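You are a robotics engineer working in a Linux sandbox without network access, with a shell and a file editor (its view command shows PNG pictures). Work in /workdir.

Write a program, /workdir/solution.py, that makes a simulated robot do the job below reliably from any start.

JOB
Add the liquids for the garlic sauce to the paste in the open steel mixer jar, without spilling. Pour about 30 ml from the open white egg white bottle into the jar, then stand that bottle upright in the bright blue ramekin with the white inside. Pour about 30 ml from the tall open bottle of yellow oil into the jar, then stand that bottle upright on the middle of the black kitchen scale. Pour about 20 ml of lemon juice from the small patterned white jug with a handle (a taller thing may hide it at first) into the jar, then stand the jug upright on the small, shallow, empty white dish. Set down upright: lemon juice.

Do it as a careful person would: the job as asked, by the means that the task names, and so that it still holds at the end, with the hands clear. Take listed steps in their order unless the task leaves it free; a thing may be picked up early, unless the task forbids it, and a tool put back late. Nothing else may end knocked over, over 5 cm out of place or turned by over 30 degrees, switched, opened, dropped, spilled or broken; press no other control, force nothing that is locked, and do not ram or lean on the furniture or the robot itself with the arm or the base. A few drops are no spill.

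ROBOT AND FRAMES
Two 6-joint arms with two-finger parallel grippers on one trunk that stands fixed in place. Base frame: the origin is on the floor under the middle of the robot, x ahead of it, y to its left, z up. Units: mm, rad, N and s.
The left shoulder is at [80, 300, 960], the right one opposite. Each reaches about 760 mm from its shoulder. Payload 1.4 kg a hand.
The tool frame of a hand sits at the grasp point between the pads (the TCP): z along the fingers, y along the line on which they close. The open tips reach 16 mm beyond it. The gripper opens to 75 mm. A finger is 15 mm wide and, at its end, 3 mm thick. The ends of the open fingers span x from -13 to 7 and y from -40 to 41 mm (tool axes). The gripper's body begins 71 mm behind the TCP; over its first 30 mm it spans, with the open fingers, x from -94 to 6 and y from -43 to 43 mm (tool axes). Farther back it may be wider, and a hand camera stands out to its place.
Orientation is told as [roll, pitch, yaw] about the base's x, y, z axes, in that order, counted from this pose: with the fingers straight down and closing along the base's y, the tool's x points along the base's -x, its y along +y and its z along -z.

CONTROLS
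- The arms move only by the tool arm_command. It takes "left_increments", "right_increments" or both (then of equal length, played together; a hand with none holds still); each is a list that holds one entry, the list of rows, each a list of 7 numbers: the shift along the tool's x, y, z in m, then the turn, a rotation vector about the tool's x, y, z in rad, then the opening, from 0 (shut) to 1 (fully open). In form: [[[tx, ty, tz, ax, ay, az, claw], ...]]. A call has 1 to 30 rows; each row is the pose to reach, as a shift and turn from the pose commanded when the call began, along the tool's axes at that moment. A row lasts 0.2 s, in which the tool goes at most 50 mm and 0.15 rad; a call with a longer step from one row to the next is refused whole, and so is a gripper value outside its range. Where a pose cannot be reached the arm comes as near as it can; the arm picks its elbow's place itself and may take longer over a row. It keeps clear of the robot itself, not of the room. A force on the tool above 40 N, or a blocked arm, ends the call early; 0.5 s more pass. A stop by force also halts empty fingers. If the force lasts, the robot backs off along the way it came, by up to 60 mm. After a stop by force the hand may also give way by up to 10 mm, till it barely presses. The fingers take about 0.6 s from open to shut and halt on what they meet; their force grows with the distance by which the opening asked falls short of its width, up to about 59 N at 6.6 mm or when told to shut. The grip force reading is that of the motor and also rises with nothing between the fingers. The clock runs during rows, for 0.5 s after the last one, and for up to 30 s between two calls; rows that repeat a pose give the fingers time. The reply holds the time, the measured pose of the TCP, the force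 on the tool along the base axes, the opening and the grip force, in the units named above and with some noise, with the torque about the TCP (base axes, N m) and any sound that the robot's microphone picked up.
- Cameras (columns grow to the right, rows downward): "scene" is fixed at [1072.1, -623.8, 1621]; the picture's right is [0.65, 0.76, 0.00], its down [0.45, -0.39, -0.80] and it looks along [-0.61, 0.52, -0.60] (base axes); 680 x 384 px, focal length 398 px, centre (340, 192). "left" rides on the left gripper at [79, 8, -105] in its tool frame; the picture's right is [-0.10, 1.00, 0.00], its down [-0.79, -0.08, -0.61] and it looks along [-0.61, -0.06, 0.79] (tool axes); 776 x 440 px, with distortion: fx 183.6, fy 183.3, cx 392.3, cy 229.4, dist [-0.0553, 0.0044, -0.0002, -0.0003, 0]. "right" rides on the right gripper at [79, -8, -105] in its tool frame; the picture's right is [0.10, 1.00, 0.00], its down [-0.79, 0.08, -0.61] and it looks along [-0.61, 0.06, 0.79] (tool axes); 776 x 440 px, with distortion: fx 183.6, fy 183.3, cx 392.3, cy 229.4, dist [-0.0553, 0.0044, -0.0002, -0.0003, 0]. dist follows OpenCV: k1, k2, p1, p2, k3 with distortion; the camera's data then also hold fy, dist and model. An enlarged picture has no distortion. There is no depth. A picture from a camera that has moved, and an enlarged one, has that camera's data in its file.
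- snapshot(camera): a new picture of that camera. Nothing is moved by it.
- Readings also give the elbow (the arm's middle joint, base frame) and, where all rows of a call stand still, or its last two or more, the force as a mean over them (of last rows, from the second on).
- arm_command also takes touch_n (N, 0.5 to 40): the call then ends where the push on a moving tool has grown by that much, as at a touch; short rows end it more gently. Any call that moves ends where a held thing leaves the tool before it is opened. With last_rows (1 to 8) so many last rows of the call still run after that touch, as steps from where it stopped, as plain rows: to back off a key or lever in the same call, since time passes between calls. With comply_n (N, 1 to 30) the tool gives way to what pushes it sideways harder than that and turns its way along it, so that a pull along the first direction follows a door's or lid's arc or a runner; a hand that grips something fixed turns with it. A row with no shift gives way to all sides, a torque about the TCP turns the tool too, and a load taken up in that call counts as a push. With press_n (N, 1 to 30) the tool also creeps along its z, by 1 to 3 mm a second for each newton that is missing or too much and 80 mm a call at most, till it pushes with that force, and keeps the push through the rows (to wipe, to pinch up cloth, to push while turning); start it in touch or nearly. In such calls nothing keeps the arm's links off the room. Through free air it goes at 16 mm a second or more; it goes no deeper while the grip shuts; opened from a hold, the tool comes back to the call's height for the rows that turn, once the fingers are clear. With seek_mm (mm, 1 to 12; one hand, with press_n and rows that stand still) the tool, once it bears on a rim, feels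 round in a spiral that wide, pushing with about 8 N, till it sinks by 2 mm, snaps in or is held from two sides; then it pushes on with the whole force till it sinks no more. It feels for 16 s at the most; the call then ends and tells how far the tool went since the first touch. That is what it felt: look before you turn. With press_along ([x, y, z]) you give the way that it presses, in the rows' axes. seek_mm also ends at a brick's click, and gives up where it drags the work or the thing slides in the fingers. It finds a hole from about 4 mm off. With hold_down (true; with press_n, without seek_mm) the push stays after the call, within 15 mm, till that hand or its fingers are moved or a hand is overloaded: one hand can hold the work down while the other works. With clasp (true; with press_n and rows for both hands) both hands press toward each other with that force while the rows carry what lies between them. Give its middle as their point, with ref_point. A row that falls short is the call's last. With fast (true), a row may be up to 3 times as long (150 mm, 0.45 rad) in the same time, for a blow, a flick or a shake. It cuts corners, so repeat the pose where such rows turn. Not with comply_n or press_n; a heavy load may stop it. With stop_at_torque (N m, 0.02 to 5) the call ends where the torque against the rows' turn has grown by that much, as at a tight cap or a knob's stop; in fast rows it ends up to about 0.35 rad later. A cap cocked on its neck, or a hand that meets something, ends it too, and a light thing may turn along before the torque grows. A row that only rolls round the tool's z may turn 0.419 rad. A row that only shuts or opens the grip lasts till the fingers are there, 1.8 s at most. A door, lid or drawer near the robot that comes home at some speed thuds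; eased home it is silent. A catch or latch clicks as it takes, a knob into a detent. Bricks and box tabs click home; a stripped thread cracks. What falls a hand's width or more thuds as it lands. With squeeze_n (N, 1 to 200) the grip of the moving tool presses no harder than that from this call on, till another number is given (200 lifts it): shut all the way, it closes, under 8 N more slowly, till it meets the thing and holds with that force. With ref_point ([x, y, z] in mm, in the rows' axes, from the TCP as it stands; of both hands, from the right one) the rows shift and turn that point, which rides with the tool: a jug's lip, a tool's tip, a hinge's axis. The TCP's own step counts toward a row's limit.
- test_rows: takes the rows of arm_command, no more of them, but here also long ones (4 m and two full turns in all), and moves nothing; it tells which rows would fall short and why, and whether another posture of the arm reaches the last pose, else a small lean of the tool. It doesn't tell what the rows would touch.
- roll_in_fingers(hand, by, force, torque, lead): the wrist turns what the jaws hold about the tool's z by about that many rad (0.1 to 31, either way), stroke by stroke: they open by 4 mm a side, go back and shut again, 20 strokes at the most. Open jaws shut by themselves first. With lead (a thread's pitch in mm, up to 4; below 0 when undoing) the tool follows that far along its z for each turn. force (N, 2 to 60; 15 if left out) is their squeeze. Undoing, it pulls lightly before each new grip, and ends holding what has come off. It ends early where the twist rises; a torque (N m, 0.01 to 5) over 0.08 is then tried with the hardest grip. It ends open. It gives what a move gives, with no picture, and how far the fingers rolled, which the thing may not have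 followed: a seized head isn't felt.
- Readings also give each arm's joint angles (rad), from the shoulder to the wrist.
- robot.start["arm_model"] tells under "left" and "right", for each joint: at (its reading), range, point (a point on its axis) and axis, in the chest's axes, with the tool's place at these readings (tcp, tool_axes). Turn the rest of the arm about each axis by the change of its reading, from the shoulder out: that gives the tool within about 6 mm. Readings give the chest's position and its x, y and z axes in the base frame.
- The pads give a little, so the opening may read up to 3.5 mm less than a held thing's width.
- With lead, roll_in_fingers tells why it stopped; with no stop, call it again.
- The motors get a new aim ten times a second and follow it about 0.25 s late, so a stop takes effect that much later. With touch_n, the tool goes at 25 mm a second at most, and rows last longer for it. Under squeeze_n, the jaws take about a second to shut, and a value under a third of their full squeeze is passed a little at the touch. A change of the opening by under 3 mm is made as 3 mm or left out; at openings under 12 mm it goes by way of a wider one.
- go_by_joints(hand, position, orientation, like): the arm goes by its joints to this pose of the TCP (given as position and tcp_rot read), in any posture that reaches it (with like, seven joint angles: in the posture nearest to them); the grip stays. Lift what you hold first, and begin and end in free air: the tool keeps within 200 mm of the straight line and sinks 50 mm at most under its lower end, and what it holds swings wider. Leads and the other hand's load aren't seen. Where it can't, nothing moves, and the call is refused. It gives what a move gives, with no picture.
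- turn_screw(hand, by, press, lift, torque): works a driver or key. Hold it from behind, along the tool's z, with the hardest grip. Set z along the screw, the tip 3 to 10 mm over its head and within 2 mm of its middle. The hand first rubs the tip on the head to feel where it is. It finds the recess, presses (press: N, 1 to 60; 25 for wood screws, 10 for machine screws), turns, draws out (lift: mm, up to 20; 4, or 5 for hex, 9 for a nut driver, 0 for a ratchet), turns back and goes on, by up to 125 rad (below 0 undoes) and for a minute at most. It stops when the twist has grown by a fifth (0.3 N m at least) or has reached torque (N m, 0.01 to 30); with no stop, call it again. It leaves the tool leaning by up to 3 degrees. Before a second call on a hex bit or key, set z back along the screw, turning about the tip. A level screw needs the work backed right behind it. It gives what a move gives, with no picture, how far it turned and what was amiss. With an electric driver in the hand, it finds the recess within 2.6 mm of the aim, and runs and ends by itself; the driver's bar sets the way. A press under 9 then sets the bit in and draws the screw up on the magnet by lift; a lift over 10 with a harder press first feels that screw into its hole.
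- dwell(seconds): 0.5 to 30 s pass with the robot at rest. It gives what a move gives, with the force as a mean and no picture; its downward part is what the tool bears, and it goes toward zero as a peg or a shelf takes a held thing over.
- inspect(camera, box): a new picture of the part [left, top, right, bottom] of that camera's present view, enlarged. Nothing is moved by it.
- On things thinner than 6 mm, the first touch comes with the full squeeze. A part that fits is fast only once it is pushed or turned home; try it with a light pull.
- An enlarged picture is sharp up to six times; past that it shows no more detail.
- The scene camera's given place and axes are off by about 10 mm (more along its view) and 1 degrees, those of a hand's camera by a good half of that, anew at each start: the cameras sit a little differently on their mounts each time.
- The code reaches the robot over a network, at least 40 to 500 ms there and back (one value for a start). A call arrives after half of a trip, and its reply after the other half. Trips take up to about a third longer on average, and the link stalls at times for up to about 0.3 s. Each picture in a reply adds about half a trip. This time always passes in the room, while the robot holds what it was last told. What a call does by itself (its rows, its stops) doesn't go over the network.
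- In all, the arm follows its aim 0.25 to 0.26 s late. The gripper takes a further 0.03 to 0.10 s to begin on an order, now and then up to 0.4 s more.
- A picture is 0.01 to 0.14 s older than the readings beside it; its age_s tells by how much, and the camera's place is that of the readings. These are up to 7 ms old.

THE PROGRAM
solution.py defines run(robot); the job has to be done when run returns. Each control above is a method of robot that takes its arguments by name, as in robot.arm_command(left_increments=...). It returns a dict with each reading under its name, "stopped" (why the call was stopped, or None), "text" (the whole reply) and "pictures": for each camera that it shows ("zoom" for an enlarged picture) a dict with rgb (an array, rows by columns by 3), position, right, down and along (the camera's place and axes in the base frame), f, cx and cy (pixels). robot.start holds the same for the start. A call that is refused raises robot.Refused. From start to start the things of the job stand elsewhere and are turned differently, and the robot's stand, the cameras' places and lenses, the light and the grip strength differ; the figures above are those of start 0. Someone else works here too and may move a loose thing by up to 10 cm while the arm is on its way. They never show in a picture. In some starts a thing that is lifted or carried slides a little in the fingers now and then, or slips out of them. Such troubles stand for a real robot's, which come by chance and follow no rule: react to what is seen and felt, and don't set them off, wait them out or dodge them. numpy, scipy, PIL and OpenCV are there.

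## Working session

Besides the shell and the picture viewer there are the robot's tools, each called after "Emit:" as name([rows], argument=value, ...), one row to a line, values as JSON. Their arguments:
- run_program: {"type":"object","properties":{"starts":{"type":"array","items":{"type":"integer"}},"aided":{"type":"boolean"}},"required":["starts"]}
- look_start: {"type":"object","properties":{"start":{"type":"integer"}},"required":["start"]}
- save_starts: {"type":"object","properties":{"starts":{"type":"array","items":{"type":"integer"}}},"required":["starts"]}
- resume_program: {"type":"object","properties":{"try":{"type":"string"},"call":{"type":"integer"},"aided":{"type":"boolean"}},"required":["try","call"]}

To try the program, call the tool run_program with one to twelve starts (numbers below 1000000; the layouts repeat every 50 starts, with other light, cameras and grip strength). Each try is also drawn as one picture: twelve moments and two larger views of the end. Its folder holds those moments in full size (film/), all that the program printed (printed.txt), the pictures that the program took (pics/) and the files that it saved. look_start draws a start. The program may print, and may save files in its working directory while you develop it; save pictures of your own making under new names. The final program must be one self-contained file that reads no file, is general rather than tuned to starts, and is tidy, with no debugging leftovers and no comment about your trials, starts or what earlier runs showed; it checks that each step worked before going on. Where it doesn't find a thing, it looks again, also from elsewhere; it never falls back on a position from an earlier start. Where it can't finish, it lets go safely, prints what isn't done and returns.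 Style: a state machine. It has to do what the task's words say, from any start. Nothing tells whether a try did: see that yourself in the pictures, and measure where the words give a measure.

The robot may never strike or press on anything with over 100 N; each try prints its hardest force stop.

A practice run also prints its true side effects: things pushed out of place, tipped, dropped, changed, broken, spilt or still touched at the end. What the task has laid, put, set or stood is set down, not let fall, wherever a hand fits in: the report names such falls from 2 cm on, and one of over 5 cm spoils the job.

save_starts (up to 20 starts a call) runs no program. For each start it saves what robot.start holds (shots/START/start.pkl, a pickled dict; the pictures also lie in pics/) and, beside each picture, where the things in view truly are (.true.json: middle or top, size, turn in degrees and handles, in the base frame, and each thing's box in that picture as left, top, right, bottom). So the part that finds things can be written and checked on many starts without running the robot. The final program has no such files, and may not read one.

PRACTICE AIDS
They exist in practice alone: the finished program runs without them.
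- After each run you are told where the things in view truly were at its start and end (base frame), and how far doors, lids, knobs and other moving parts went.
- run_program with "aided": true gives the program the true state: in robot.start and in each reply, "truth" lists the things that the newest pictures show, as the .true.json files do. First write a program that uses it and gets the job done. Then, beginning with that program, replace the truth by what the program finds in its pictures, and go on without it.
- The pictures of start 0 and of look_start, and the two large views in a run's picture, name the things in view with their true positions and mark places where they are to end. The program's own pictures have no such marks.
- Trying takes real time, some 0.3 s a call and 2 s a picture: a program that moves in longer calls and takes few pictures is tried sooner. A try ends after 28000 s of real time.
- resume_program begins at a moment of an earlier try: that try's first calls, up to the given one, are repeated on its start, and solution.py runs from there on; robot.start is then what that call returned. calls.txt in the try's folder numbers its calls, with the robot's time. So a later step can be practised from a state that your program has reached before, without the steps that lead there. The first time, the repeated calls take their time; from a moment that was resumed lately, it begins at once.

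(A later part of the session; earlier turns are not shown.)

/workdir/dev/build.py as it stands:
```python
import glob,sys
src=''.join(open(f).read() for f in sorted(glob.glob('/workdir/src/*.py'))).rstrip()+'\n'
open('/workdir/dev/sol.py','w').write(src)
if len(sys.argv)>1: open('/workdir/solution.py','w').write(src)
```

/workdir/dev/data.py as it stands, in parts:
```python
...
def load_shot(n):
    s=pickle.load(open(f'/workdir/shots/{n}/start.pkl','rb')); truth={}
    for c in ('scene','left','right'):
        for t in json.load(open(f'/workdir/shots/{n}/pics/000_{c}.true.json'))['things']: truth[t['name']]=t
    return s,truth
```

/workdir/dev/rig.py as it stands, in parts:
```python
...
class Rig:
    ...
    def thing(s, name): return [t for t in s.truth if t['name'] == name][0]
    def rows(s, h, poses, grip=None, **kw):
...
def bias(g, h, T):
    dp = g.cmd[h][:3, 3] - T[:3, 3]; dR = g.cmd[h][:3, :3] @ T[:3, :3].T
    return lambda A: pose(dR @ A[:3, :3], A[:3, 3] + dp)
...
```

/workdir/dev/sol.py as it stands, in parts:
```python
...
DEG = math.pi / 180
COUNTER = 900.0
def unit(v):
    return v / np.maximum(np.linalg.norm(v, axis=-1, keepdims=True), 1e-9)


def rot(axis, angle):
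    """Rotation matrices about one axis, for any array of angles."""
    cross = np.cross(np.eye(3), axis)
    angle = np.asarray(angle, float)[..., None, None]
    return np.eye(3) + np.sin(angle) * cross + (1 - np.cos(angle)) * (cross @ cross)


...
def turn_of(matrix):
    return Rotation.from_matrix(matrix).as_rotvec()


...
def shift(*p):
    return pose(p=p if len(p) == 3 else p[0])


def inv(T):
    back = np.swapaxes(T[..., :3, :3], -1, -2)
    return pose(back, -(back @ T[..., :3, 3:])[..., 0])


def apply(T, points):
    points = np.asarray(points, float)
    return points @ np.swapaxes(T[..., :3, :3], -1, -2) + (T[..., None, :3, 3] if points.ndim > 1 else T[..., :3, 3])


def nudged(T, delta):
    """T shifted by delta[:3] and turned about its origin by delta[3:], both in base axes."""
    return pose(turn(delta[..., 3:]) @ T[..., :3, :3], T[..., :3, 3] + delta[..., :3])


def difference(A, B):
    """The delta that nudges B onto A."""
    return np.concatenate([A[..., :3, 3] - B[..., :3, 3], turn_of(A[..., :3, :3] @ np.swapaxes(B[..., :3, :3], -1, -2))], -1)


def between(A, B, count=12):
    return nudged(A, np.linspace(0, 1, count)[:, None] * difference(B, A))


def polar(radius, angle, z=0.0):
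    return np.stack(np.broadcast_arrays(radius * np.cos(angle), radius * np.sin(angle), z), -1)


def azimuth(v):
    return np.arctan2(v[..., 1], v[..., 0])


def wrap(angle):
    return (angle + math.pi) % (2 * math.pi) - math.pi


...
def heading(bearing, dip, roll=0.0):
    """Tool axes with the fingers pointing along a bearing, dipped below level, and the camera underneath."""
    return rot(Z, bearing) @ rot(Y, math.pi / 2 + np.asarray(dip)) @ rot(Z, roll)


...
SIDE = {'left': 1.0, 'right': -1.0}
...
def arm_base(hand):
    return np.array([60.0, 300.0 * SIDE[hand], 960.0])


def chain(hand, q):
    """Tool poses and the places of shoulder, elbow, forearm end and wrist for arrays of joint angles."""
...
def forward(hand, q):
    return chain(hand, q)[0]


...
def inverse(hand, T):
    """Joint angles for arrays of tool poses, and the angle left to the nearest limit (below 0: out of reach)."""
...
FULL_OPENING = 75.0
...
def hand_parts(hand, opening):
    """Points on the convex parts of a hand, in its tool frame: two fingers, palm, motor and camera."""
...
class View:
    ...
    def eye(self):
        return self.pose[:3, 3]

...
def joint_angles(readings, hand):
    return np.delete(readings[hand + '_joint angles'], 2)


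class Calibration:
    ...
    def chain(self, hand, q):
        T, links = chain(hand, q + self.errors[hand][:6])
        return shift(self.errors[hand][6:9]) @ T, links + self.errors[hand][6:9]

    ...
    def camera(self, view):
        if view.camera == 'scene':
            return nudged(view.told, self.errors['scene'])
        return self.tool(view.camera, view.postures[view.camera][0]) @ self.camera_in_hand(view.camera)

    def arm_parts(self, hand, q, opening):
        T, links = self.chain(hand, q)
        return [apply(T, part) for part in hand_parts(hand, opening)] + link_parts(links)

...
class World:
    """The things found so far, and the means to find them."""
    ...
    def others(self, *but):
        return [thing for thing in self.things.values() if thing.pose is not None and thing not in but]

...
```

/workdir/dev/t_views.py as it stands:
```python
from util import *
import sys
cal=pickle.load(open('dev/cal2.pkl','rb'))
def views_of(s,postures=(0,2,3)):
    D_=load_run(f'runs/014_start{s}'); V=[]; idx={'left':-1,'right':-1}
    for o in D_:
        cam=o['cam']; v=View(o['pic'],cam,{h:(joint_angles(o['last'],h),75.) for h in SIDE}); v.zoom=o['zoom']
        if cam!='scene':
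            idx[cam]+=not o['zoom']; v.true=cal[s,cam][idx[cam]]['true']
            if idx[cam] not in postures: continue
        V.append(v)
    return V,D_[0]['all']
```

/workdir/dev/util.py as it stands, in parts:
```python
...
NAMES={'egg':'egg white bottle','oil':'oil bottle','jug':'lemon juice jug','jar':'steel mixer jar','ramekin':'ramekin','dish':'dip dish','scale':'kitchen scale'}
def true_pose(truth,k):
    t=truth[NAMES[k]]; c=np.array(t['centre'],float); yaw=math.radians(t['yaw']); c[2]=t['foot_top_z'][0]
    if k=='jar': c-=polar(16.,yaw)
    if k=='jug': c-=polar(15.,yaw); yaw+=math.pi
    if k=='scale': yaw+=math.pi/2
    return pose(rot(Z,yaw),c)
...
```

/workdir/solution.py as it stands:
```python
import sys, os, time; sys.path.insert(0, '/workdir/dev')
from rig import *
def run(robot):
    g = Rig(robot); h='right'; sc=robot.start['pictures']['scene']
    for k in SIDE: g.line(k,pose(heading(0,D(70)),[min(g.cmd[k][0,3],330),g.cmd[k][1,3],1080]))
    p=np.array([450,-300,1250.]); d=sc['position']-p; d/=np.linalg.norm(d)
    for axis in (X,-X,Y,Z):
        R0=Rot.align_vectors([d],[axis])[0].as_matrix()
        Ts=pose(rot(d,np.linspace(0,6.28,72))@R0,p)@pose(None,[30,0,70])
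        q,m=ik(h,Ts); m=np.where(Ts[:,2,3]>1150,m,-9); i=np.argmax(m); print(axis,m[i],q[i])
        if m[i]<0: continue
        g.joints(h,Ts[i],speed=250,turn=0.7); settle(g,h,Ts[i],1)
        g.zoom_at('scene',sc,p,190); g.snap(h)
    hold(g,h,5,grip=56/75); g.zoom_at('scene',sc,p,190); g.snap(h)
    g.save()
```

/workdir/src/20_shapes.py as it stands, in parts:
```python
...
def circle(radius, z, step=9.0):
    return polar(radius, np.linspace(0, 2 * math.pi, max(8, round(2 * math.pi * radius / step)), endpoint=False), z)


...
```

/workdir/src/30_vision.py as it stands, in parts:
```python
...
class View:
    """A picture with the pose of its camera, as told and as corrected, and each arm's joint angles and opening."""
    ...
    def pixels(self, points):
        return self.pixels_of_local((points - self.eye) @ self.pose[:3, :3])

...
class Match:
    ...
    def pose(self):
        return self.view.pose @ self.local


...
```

```bash
cd /workdir
cat > src/50_rig.py <<'E'
# ---------------------------------------------------------------- moving the arms and taking pictures

ROW_TIME = 0.2
JOINT_FRICTION = np.array([0.24, 0.28, 0.4, 0.42, 0.39, 0.3]) * DEG
JOINT_STIFFNESS = np.array([45, 45, 110, 10, 10, 11]) * 1000.0
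BRISK, STEADY, SLOW = (200.0, 0.62), (140.0, 0.5), (50.0, 0.25)


class Stopped(Exception):
    """A move did not run to its end."""


def densely(poses):
    """A path through these poses in small steps."""
    legs = [between(A, B, 2 + int(np.abs(difference(B, A) * [1, 1, 1, 200, 200, 200]).max() / 15))
            for A, B in zip(poses, poses[1:])]
    return np.concatenate([legs[0][:1]] + [leg[1:] for leg in legs])


def timed(path, pace):
    """The poses along a path, one for each row, easing in and out."""
    steps = difference(path[1:], path[:-1])
    durations = np.maximum(*(np.linalg.norm(part, axis=1) / speed for part, speed in zip(np.hsplit(steps, 2), pace))) + 1e-6
    ends = np.cumsum(durations)
    count = math.ceil(ends[-1] / ROW_TIME)
    count += min(count - 1, 2)
    rates = np.minimum(np.minimum(np.arange(1, count + 1), np.arange(count, 0, -1)), 3)
    times = np.cumsum(rates) / rates.sum() * ends[-1]
    k = np.minimum(np.searchsorted(ends, times), len(steps) - 1)
    return nudged(path[k], steps[k] * (1 + (times - ends[k]) / durations[k])[:, None])


class Arm:
    """One arm: its readings, what it holds, and what its soft joints need on top of a wanted posture."""

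    def __init__(self, hand, calibration, readings):
        self.hand, self.calibration = hand, calibration
        self.read(readings)
        self.command, self.opening = forward(hand, self.q), FULL_OPENING
        self.last_way, self.bias = np.zeros(6), np.zeros(6)
        self.held, self.in_hand, self.weight = None, np.eye(4), 0.0

    def read(self, readings):
        self.q, self.width = joint_angles(readings, self.hand), readings[self.hand + '_gripper_width']

    @property
    def tool(self):
        return self.calibration.tool(self.hand, self.q)

    def joints(self, T):
        return self.calibration.joints(self.hand, T)

    def parts(self):
        return self.calibration.arm_parts(self.hand, self.q, self.width)

    def sag(self, q):
        """How far each joint gives under one newton at the middle of the held thing."""
        middle = apply(self.in_hand, [0, 0, 0.38 * self.held.shape.height]) if self.held else np.zeros(3)
        height = apply(forward(self.hand, q[..., None, :] + 1e-3 * np.r_[np.zeros((1, 6)), np.eye(6)]), middle)[..., 2]
        return (height[..., 1:] - height[..., :1]) / 1e-3 / JOINT_STIFFNESS

    def commands(self, poses, weight):
        """The poses to command so that the tool goes through the given ones, its load changing to weight at the start."""
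        q = self.joints(densely([self.tool, *poses]))[0]
        ways = [self.last_way]
        for step in np.diff(q, axis=0):
            ways.append(np.clip(ways[-1] + step / (0.1 * DEG), -1, 1))
        self.last_way, self.weight = ways[-1], weight
        wanted = forward(self.hand, q + JOINT_FRICTION * ways + weight * self.sag(q) + self.bias)
        return np.concatenate([self.command[None], wanted])

    def learn(self):
        """Put down what the joints lack of their command to the load first, and the rest to a bias."""
        lack = inverse(self.hand, self.command)[0] - self.q - JOINT_FRICTION * self.last_way
        sag = self.sag(self.q)
        if self.weight > 0:
            self.weight = max(0.1, lack @ sag / (sag @ sag))
        self.bias = lack - self.weight * sag


class Rig:
    """The robot: moves, grips and pictures."""

    def __init__(self, robot):
        self.robot, self.time = robot, robot.start['t']
        self.world = World(robot.start)
        self.arms = {hand: Arm(hand, self.world.calibration, robot.start) for hand in SIDE}

    def other(self, arm):
        return next(other for other in self.arms.values() if other is not arm)

    def play(self, rows):
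        """Command a list of poses for each of one or both arms."""
        length = max(map(len, rows.values()))
        for first in range(0, length, 30):
            call = {}
            for arm, poses in rows.items():
                poses = poses[np.minimum(np.arange(first, min(first + 30, length)), len(poses) - 1)]
                steps = inv(arm.command) @ poses
                claw = np.full(len(poses), arm.opening / FULL_OPENING)
                call[arm.hand + '_increments'] = [np.c_[steps[:, :3, 3] / 1000, turn_of(steps[:, :3, :3]), claw].tolist()]
                arm.command = poses[-1]
            self.take(self.robot.arm_command(**call))

    def take(self, reply):
        self.time = reply['t']
        for arm in self.arms.values():
            arm.read(reply)
            if arm.held:
                arm.held.pose = arm.tool @ arm.in_hand
        if reply['stopped']:
            for arm in self.arms.values():
                arm.command, arm.bias = forward(arm.hand, arm.q), np.zeros(6)
            raise Stopped(reply['stopped'])

    def move(self, arm, poses, pace=STEADY, weight=None):
        self.move_all({arm: poses}, pace, weight)

    def move_all(self, paths, pace=BRISK, weight=None):
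        self.play({arm: timed(arm.commands(poses, arm.weight if weight is None else weight), pace) for arm, poses in paths.items()})
        for arm in paths:
            arm.learn()

    def settle(self, arm, T, within=2.0):
        for _ in range(3):
            if np.linalg.norm(difference(arm.tool, T) * [1, 1, 1, 120, 120, 120]) < within:
                break
            self.move(arm, [T], SLOW)

    def grip(self, arm, opening):
        arm.opening = opening
        self.play({arm: np.array([arm.command] * 4)})

    def view(self, picture, camera):
        view = View(picture, camera, {hand: (arm.q, arm.width) for hand, arm in self.arms.items()})
        view.pose = self.world.calibration.camera(view)
        return view

    def picture(self, camera):
        return self.view(self.robot.snapshot(camera=camera)['pictures'][camera], camera)

    def enlarged(self, wide, points):
        """A new, enlarged picture of the part of a wide view that has these points."""
        uv = np.clip(wide.pixels(points), 0, wide.size - 1)
        low, high = uv.min(0), np.maximum(uv.max(0), uv.min(0) + 1)
        return self.view(self.robot.inspect(camera=wide.camera, box=[*map(float, low), *map(float, high)])['pictures']['zoom'], wide.camera)


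E
cat > src/60_plan.py <<'E'
# ---------------------------------------------------------------- planning

AMPLE = 35.0


class Vessel:
    """How a vessel is gripped and poured, and where it ends."""

    def __init__(self, label, goal, grip_height, dips, lip, steepest, weight):
        self.label, self.goal, self.grip_height, self.dips = label, goal, grip_height, np.array(dips) * DEG
        self.lip, self.steepest, self.weight = lip, steepest * DEG, weight


VESSELS = {
    'egg': Vessel('egg white bottle', 'ramekin', 64, (25, 32, 40, 48, 18), (13.0, 138.0), 100, 1.5),
    'oil': Vessel('oil bottle', 'scale', 92, (18, 25, 33, 41, 10), (12.0, 218.0), 100, 2.5),
    'jug': Vessel('lemon juice jug', 'dish', 40, (38, 34, 44, 31, 52), (23.0, 80.0), 95, 1.6),
}
# Where a vessel's foot rests on each of the goals, in the goal's frame.
SEATS = {'ramekin': (0, 0, 6), 'scale': (15, 0, 18), 'dish': (0, 0, 6)}


def raised(T, height):
    return shift(0, 0, height) @ T


def drawn_back(T, distance):
    return T @ shift(0, 0, -distance)


class Space:
    """Tells how much room an arm has, with a given thing in its hand, among the things and the other arm."""

    def __init__(self, rig, arm, but=(), held=None, in_hand=None, opening=FULL_OPENING):
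        self.arm = arm
        stands = [arm_base(hand) + circle(55, z) for hand in SIDE for z in range(-100, 51, 15)]
        parts = [part for thing in rig.world.others(held, *but) for part in thing.parts()]
        self.obstacles = cKDTree(np.vstack(stands + parts + rig.other(arm).parts()))
        self.hand = np.vstack(hand_parts(arm.hand, opening))
        self.load = apply(in_hand, np.vstack(held.shape.parts)[::2]) if held else np.zeros((0, 3))

    def distance(self, points):
        return self.obstacles.query(points, distance_upper_bound=AMPLE + 45)[0].min(-1)

    def room(self, poses):
        """The least gap at each pose, up to AMPLE; below 0 where the arm can't take the pose."""
        q, spare = self.arm.joints(poses)
        if spare.min() < 0:
            return np.minimum(spare * 100 - 1, -1)
        links = self.arm.calibration.chain(self.arm.hand, q)[1]
        forearm = np.linspace(links[:, 1], links[:, 2], 8, axis=1)
        hand = apply(poses, self.hand)
        gaps = [self.distance(np.concatenate([hand, apply(poses, self.load)], 1)), hand[..., 2].min(1) - COUNTER,
                self.distance(np.concatenate([forearm, links[:, 3:]], 1)) - 38, 14 + spare * 200]
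        return np.minimum(np.min(gaps, 0), AMPLE)

    def room_along(self, poses):
        return self.room(densely(poses)).min()

    def route(self, start, goal):
        """The poses to go through: straight if there is room, else rising and drawing in on the way."""
        def aside(T, rise, draw):
            return shift(Z * max(0, rise - T[2, 3]) - draw * unit((T[:3, 3] - arm_base(self.arm.hand)) * [1, 1, 0])) @ T

        ends = self.room(np.array([start, goal]))
        options = []
        for rise in 0, *np.arange(min(start[2, 3], goal[2, 3]) + 50, 1330, 50):
            for draw_start, draw_goal in (0, 0), (90, 0), (0, 90), (90, 90):
                options.append([start, aside(start, rise, 0), aside(start, rise, draw_start),
                                aside(goal, rise, draw_goal), aside(goal, rise, 0), goal])
                options.append([start, aside(start, rise, draw_start), aside(goal, rise, draw_goal), goal])
        options.sort(key=lambda poses: np.linalg.norm(np.diff(np.array(poses)[:, :3, 3], axis=0), axis=1).sum())
        best = -np.inf, None
        for poses in options:
            path = densely(poses)
            apart = [np.linalg.norm(path[:, :3, 3] - T[:3, 3], axis=1) for T in (start, goal)]
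            wanted = np.minimum(np.minimum(*(room - 3 + 0.08 * far for room, far in zip(ends, apart))), 25)
            room = self.room(path)
            if (room >= wanted).all() and room.min() > 0:
                return poses[1:]
            best = max(best, (room.min() + 0.1 * (room - wanted).min(), poses), key=lambda pair: pair[0])
        return best[1][1:] if best[0] > 9 else None


class Pour:
    """One way to tip a held vessel over the jar: toward a bearing, over the place of its rim that lies at spin."""

    def __init__(self, thing, in_hand, jar, bearing, spin, extra=0.0):
        self.thing, self.in_hand, self.jar = thing, in_hand, jar
        self.bearing, self.spin, self.extra = bearing, spin, extra
        radius, height = VESSELS[thing.name].lip
        self.lip = polar(radius, spin, height)

    def tools(self, tilts, space):
        """The tool's poses at these tilts: the lip over the jar, as low as clears its rim."""
        rim = self.jar.pose[:3, 3] + Z * self.jar.shape.height
        axes = rot(Z, self.bearing) @ rot(Y, tilts) @ rot(Z, -self.spin)
        T = pose(axes, rim - polar(16.0, self.bearing) - axes @ self.lip) @ inv(self.in_hand)
        points = apply(T, np.vstack([space.hand, space.load])) - rim
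        beyond = np.maximum(np.hypot(points[..., 0], points[..., 1]) - self.jar.shape.radius - 25, 0)
        T[:, 2, 3] += (22 + self.extra - points[..., 2] - 1.2 * beyond).max(1)
        return T


def handle_bearing(thing):
    return azimuth(-thing.pose[:3, 0])


def pours(thing, in_hand, jar, space):
    """The best way to pour and its merit."""
    vessel, arm = VESSELS[thing.name], space.arm
    tilts = np.linspace(0, vessel.steepest, 8)
    ahead = azimuth(inv(in_hand)[:3, 2])
    outward = azimuth(jar.pose[:3, 3] - arm_base(arm.hand))
    options = []
    for side in 1, -1:
        for aside in np.array([90, 75, 60, 45]) * DEG:
            spin = ahead + side * aside
            if thing.shape.tubes and abs(wrap(spin - math.pi)) < 55 * DEG:
                continue
            for swing in np.arange(-45, 46, 15) * DEG:
                pour = Pour(thing, in_hand, jar, outward + side * (math.pi / 2 + swing), spin)
                cost = 6 * abs(swing) + 4 * abs(aside - 80 * DEG) + 2 * (side * SIDE[arm.hand] > 0)
                options.append((cost, pour))
    best = -np.inf, None
    for cost, pour in sorted(options, key=lambda option: option[0]):
        for pour.extra in 0, 25:
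            if 22 - cost - 0.2 * pour.extra > best[0]:
                merit = min(space.room(pour.tools(tilts, space)).min(), 22) - cost - 0.2 * pour.extra
                best = max(best, (merit, Pour(thing, in_hand, jar, pour.bearing, pour.spin, pour.extra)), key=lambda pair: pair[0])
    return best


def seat_of(goal):
    return apply(goal.pose, SEATS[goal.name])


def placings(rig, arm, thing, in_hand, goal):
    """The best pose of the vessel on its goal and its merit."""
    carrying = Space(rig, arm, (goal,), thing, in_hand, 60)
    leaving = Space(rig, arm, (thing, goal))
    seat = seat_of(goal)
    outward = azimuth(seat - arm_base(arm.hand))
    best = -np.inf, None
    for swing in sorted(np.arange(-80, 81, 10) * DEG, key=abs):
        if AMPLE - 8 * abs(swing) > best[0]:
            stand = pose(rot(Z, outward + swing - azimuth(inv(in_hand)[:3, 2])), seat)
            T = stand @ inv(in_hand)
            room = min(carrying.room_along([raised(T, 80), T]), leaving.room_along([T, drawn_back(T, 65)]))
            best = max(best, (room - 8 * abs(swing), stand), key=lambda pair: pair[0])
    return best


def pushed_handle(thing, bearing):
    """The jug's pose once open fingers have come in along a bearing, and the cost of their meeting its handle."""
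    off = wrap(handle_bearing(thing) - bearing)
    if not thing.shape.tubes or abs(off) < 52 * DEG or abs(off) > 160 * DEG:
        return thing.pose, 0.0
    push = abs(off) - 52 * DEG
    return thing.pose @ pose(rot(Z, -np.sign(off) * push)), 4 + 9 * push if abs(off) < 125 * DEG else 60.0


def grasps(rig, arm, thing):
    """The best grip for the whole errand with a vessel, as (merit, bearing, dip)."""
    vessel, things = VESSELS[thing.name], rig.world.things
    space = Space(rig, arm, (thing,))
    outward = azimuth(thing.pose[:3, 3] - arm_base(arm.hand))
    options = []
    for rank, dip in enumerate(vessel.dips):
        for swing in np.arange(-70, 71, 7) * DEG:
            T = grip_pose(thing, outward + swing, dip)
            gripped, cost = pushed_handle(thing, outward + swing)
            room = min(space.room_along([drawn_back(T, 85), T, raised(T, 60)]), 28)
            options.append((room, cost + 6 * abs(swing) + 1.0 * rank, outward + swing, dip, inv(T) @ gripped))
    best = -np.inf, 0.0, 0.0
    for room, cost, bearing, dip, in_hand in sorted(options, key=lambda option: option[1] - option[0])[:12]:
        if room - cost > best[0]:
            pouring = pours(thing, in_hand, things['jar'], Space(rig, arm, (), thing, in_hand, 60))[0]
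            placing = placings(rig, arm, thing, in_hand, things[vessel.goal])[0]
            best = max(best, (min(room, pouring + 10, placing + 4) - cost, bearing, dip))
    return best


def grip_pose(thing, bearing, dip):
    return pose(heading(bearing, dip), thing.pose[:3, 3] + Z * VESSELS[thing.name].grip_height)


E
python3 dev/build.py; cat > dev/t_plan.py <<'E'
from util import *
import sys
class Fake:
    def __init__(s,start): s.start=start
def rig_of(n):
    s,tr=load_shot(n); g=Rig(Fake(s))
    for k,th in g.world.things.items():
        if NAMES[k] in tr: th.pose=true_pose(tr,k)
    for h,a in g.arms.items(): a.q=inverse(h,pose(heading(-0.2*SIDE[h],42*DEG),[380,330*SIDE[h],1190]))[0]
    return g
if __name__=='__main__':
  for n in range(int(sys.argv[1]),int(sys.argv[2])):
    g=rig_of(n); T=g.world.things
    if any(t.pose is None for t in T.values()): print(n,'incomplete'); continue
    for k,v in VESSELS.items():
        t0=time.time(); a=g.arms['left' if k=='egg' else 'right']; th=T[k]; q0=a.q
        m,b,d=grasps(g,a,th); G=grip_pose(th,b,d); gp,cost=pushed_handle(th,b); ih=inv(G)@gp
        sp0=Space(g,a,(th,)); room=sp0.room_along([drawn_back(G,85),G,raised(G,60)])
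        sp=Space(g,a,(),th,ih,60); pm,p=pours(th,ih,T['jar'],sp); lm,st=placings(g,a,th,ih,T[v.goal]); t1=time.time()
        P=p.tools(np.array([0,v.steepest*.85]),sp)
        r=[Space(g,a).route(a.tool,drawn_back(G,85)),sp.route(raised(G,60),P[0]),sp.route(P[0],raised(st@inv(ih),70))]
        out=azimuth(th.pose[:3,3]-arm_base(a.hand))
        print(n,k,th.pose[:2,3].round(),f'm{m:.0f} sw{(b-out)/DEG:.0f} dip{d/DEG:.0f} room{room:.0f} push{cost:.0f} | pour m{pm:.0f} az{p.bearing/DEG:.0f} a{wrap(p.spin-azimuth(inv(ih)[:3,2]))/DEG:.0f} x{p.extra} lip{apply(P[1]@ih,p.lip)[2]-1071:.0f} | place m{lm:.0f} | routes',[None if x is None else round(max(T_[2,3] for T_ in x)) for x in r],f'{t1-t0:.1f} {time.time()-t1:.1f}')
        th.pose=st
E
(python3 dev/t_plan.py 0 8 > /tmp/a.txt 2>&1 &) ; python3 dev/t_plan.py 8 16; sleep 8; cat /tmp/a.txt
```

```text
8 egg [435. 125.] m-37 sw0 dip32 room33 push0 | pour m-46 az-122 a-90 x0 lip67 | place m35 | routes [1190, None, None] 1.5 0.1
8 oil [ 523. -149.] m-5 sw14 dip25 room26 push0 | pour m-13 az104 a90 x0 lip71 | place m35 | routes [1190, None, None] 1.6 0.1
8 jug [ 624. -200.] m-42 sw0 dip38 room21 push7 | pour m-44 az-61 a-90 x0 lip54 | place m30 | routes [1190, None, None] 1.2 0.1
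9 egg [390. 174.] m27 sw0 dip32 room33 push0 | pour m22 az-124 a-75 x0 lip59 | place m35 | routes [1190, 1174, 1190] 0.3 0.4
9 oil [ 527. -132.] m24 sw28 dip25 room30 push0 | pour m22 az128 a75 x0 lip61 | place m35 | routes [1190, 1202, 1230] 0.8 0.9
9 jug [ 645. -190.] m13 sw-35 dip38 room24 push7 | pour m22 az128 a75 x0 lip44 | place m30 | routes [1190, 1133, 1166] 0.3 0.4
10 egg [659. 166.] m-75 sw0 dip32 room30 push0 | pour m-84 az-117 a-90 x0 lip67 | place m35 | routes [1190, None, None] 1.6 0.1
10 oil [ 637. -170.] m-63 sw-7 dip25 room27 push0 | pour m-71 az117 a90 x0 lip71 | place m35 | routes [1190, None, None] 1.6 0.1
10 jug [ 739. -299.] m-68 sw21 dip31 room-35 push5 | pour m-68 az-63 a-90 x0 lip55 | place m12 | routes [None, None, None] 1.4 0.4
11 egg [498. 159.] m-95 sw0 dip32 room33 push0 | pour m-104 az-118 a-90 x0 lip67 | place m35 | routes [1190, None, None] 1.4 0.1
11 oil [ 619. -175.] m-72 sw0 dip25 room29 push0 | pour m-81 az115 a90 x0 lip71 | place m35 | routes [1190, None, None] 1.5 0.1
11 jug [ 718. -216.] m-80 sw28 dip31 room-31 push6 | pour m-78 az-65 a-90 x0 lip55 | place m12 | routes [None, None, None] 1.5 0.4
12 egg [524. 246.] m-95 sw0 dip32 room33 push0 | pour m-104 az-118 a-90 x0 lip67 | place m35 | routes [1190, None, None] 1.6 0.1
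12 oil [ 626. -199.] m-75 sw-21 dip25 room28 push0 | pour m-81 az115 a90 x0 lip71 | place m35 | routes [1190, None, None] 1.7 0.1
12 jug [ 720. -212.] m-69 sw0 dip31 room6 push0 | pour m-76 az115 a90 x0 lip55 | place m12 | routes [1190, None, None] 1.7 0.2
13 egg [571. 164.] m-43 sw0 dip32 room30 push0 | pour m-52 az-120 a-90 x0 lip67 | place m35 | routes [1190, None, None] 1.6 0.1
13 oil [ 622. -179.] m-62 sw0 dip33 room35 push0 | pour m-70 az119 a90 x0 lip70 | place m35 | routes [1190, None, None] 1.9 0.1
13 jug [ 730. -210.] m-39 sw-7 dip31 room-13 push10 | pour m-35 az119 a90 x0 lip55 | place m12 | routes [1190, None, None] 0.6 0.1
14 egg [568. 173.] m-37 sw0 dip32 room33 push0 | pour m-46 az-122 a-90 x0 lip67 | place m35 | routes [1190, None, None] 1.4 0.1
14 oil [ 542. -162.] m25 sw7 dip18 room26 push0 | pour m22 az119 a75 x0 lip58 | place m35 | routes [1190, 1202, 1230] 0.7 0.8
14 jug [ 630. -210.] m-42 sw-35 dip38 room20 push6 | pour m-42 az119 a90 x0 lip54 | place m30 | routes [1190, None, None] 1.4 0.1
15 egg [440. 207.] m-37 sw0 dip32 room33 push0 | pour m-46 az-122 a-90 x0 lip67 | place m35 | routes [1190, None, None] 1.3 0.1
15 oil [ 551. -173.] m-5 sw14 dip25 room26 push0 | pour m-13 az104 a90 x0 lip71 | place m35 | routes [1190, None, None] 1.7 0.1
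15 jug [ 641. -187.] m-30 sw-14 dip34 room14 push8 | pour m-29 az119 a90 x0 lip55 | place m20 | routes [1190, None, None] 1.4 0.1
0 egg [506.  76.] m-95 sw0 dip32 room33 push0 | pour m-104 az-118 a-90 x0 lip67 | place m35 | routes [1190, None, None] 1.3 0.1
0 oil [ 620. -162.] m-73 sw-7 dip25 room26 push0 | pour m-81 az115 a90 x0 lip71 | place m35 | routes [1190, None, None] 1.6 0.1
0 jug [ 730. -210.] m-79 sw-21 dip31 room-33 push8 | pour m-76 az115 a90 x0 lip55 | place m12 | routes [1190, None, None] 1.4 0.1
1 egg [414. 143.] m27 sw0 dip32 room33 push0 | pour m21 az-125 a-90 x0 lip67 | place m35 | routes [1190, 1174, 1190] 0.3 0.4
1 oil [ 493. -206.] m24 sw-28 dip25 room35 push0 | pour m22 az121 a75 x0 lip61 | place m35 | routes [1190, 1202, 1230] 1.5 0.9
1 jug [ 594. -198.] m14 sw-21 dip38 room24 push7 | pour m21 az121 a90 x0 lip54 | place m30 | routes [1190, 1150, 1166] 0.4 0.4
2 egg [507. 181.] m-37 sw0 dip32 room33 push0 | pour m-46 az-122 a-90 x0 lip67 | place m35 | routes [1190, None, None] 1.5 0.1
2 oil [ 537. -210.] m-4 sw0 dip25 room27 push0 | pour m-13 az104 a90 x0 lip71 | place m35 | routes [1190, None, None] 1.7 0.1
2 jug [ 630. -210.] m-42 sw-35 dip38 room20 push6 | pour m-42 az119 a90 x0 lip54 | place m30 | routes [1190, None, None] 1.2 0.1
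3 egg [419. 245.] m6 sw0 dip32 room33 push0 | pour m-3 az-121 a-90 x0 lip67 | place m35 | routes [1190, None, None] 1.5 0.1
3 oil [ 572. -130.] m22 sw35 dip25 room27 push0 | pour m20 az108 a90 x0 lip71 | place m35 | routes [1190, 1202, 1230] 0.6 1.0
3 jug [ 638. -213.] m-4 sw-49 dip34 room14 push0 | pour m-7 az123 a90 x0 lip55 | place m20 | routes [1190, None, None] 1.2 0.1
4 egg [438. 259.] m-37 sw0 dip32 room33 push0 | pour m-46 az-122 a-90 x0 lip67 | place m35 | routes [1190, None, None] 1.3 0.1
4 oil [ 535. -209.] m-5 sw7 dip25 room25 push0 | pour m-13 az104 a90 x0 lip71 | place m35 | routes [1190, None, None] 1.8 0.1
4 jug [ 630. -210.] m-42 sw-35 dip38 room20 push6 | pour m-42 az119 a90 x0 lip54 | place m30 | routes [1190, None, None] 1.2 0.1
5 egg [468. 152.] m-20 sw0 dip32 room33 push0 | pour m-29 az-123 a-90 x0 lip67 | place m31 | routes [1190, None, None] 1.9 0.1
5 oil [ 520. -158.] m26 sw7 dip18 room27 push0 | pour m22 az121 a75 x0 lip58 | place m35 | routes [1190, 1202, 1230] 0.6 0.8
5 jug [ 646. -186.] m-30 sw-28 dip38 room17 push7 | pour m-30 az121 a90 x0 lip54 | place m30 | routes [1190, None, None] 1.2 0.1
6 egg [556. 177.] m-37 sw0 dip32 room30 push0 | pour m-46 az-122 a-90 x0 lip67 | place m35 | routes [1190, None, None] 1.4 0.1
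6 oil [ 539. -185.] m-6 sw-21 dip25 room30 push0 | pour m-13 az104 a90 x0 lip71 | place m35 | routes [1190, None, None] 1.9 0.1
6 jug [ 647. -256.] m-34 sw-14 dip34 room14 push10 | pour m-31 az-61 a-90 x0 lip55 | place m20 | routes [1190, None, None] 1.5 0.3
7 egg [581. 133.] m15 sw0 dip25 room15 push0 | pour m16 az-122 a-90 x0 lip68 | place m21 | routes [1190, 1174, 1190] 0.9 0.4
7 oil [ 545. -208.] m26 sw-7 dip18 room27 push0 | pour m22 az119 a75 x0 lip58 | place m35 | routes [1190, 1202, 1230] 0.8 0.8
7 jug [ 654. -196.] m-30 sw0 dip34 room14 push8 | pour m-31 az-61 a-90 x0 lip55 | place m20 | routes [1190, None, None] 1.4 0.2
```

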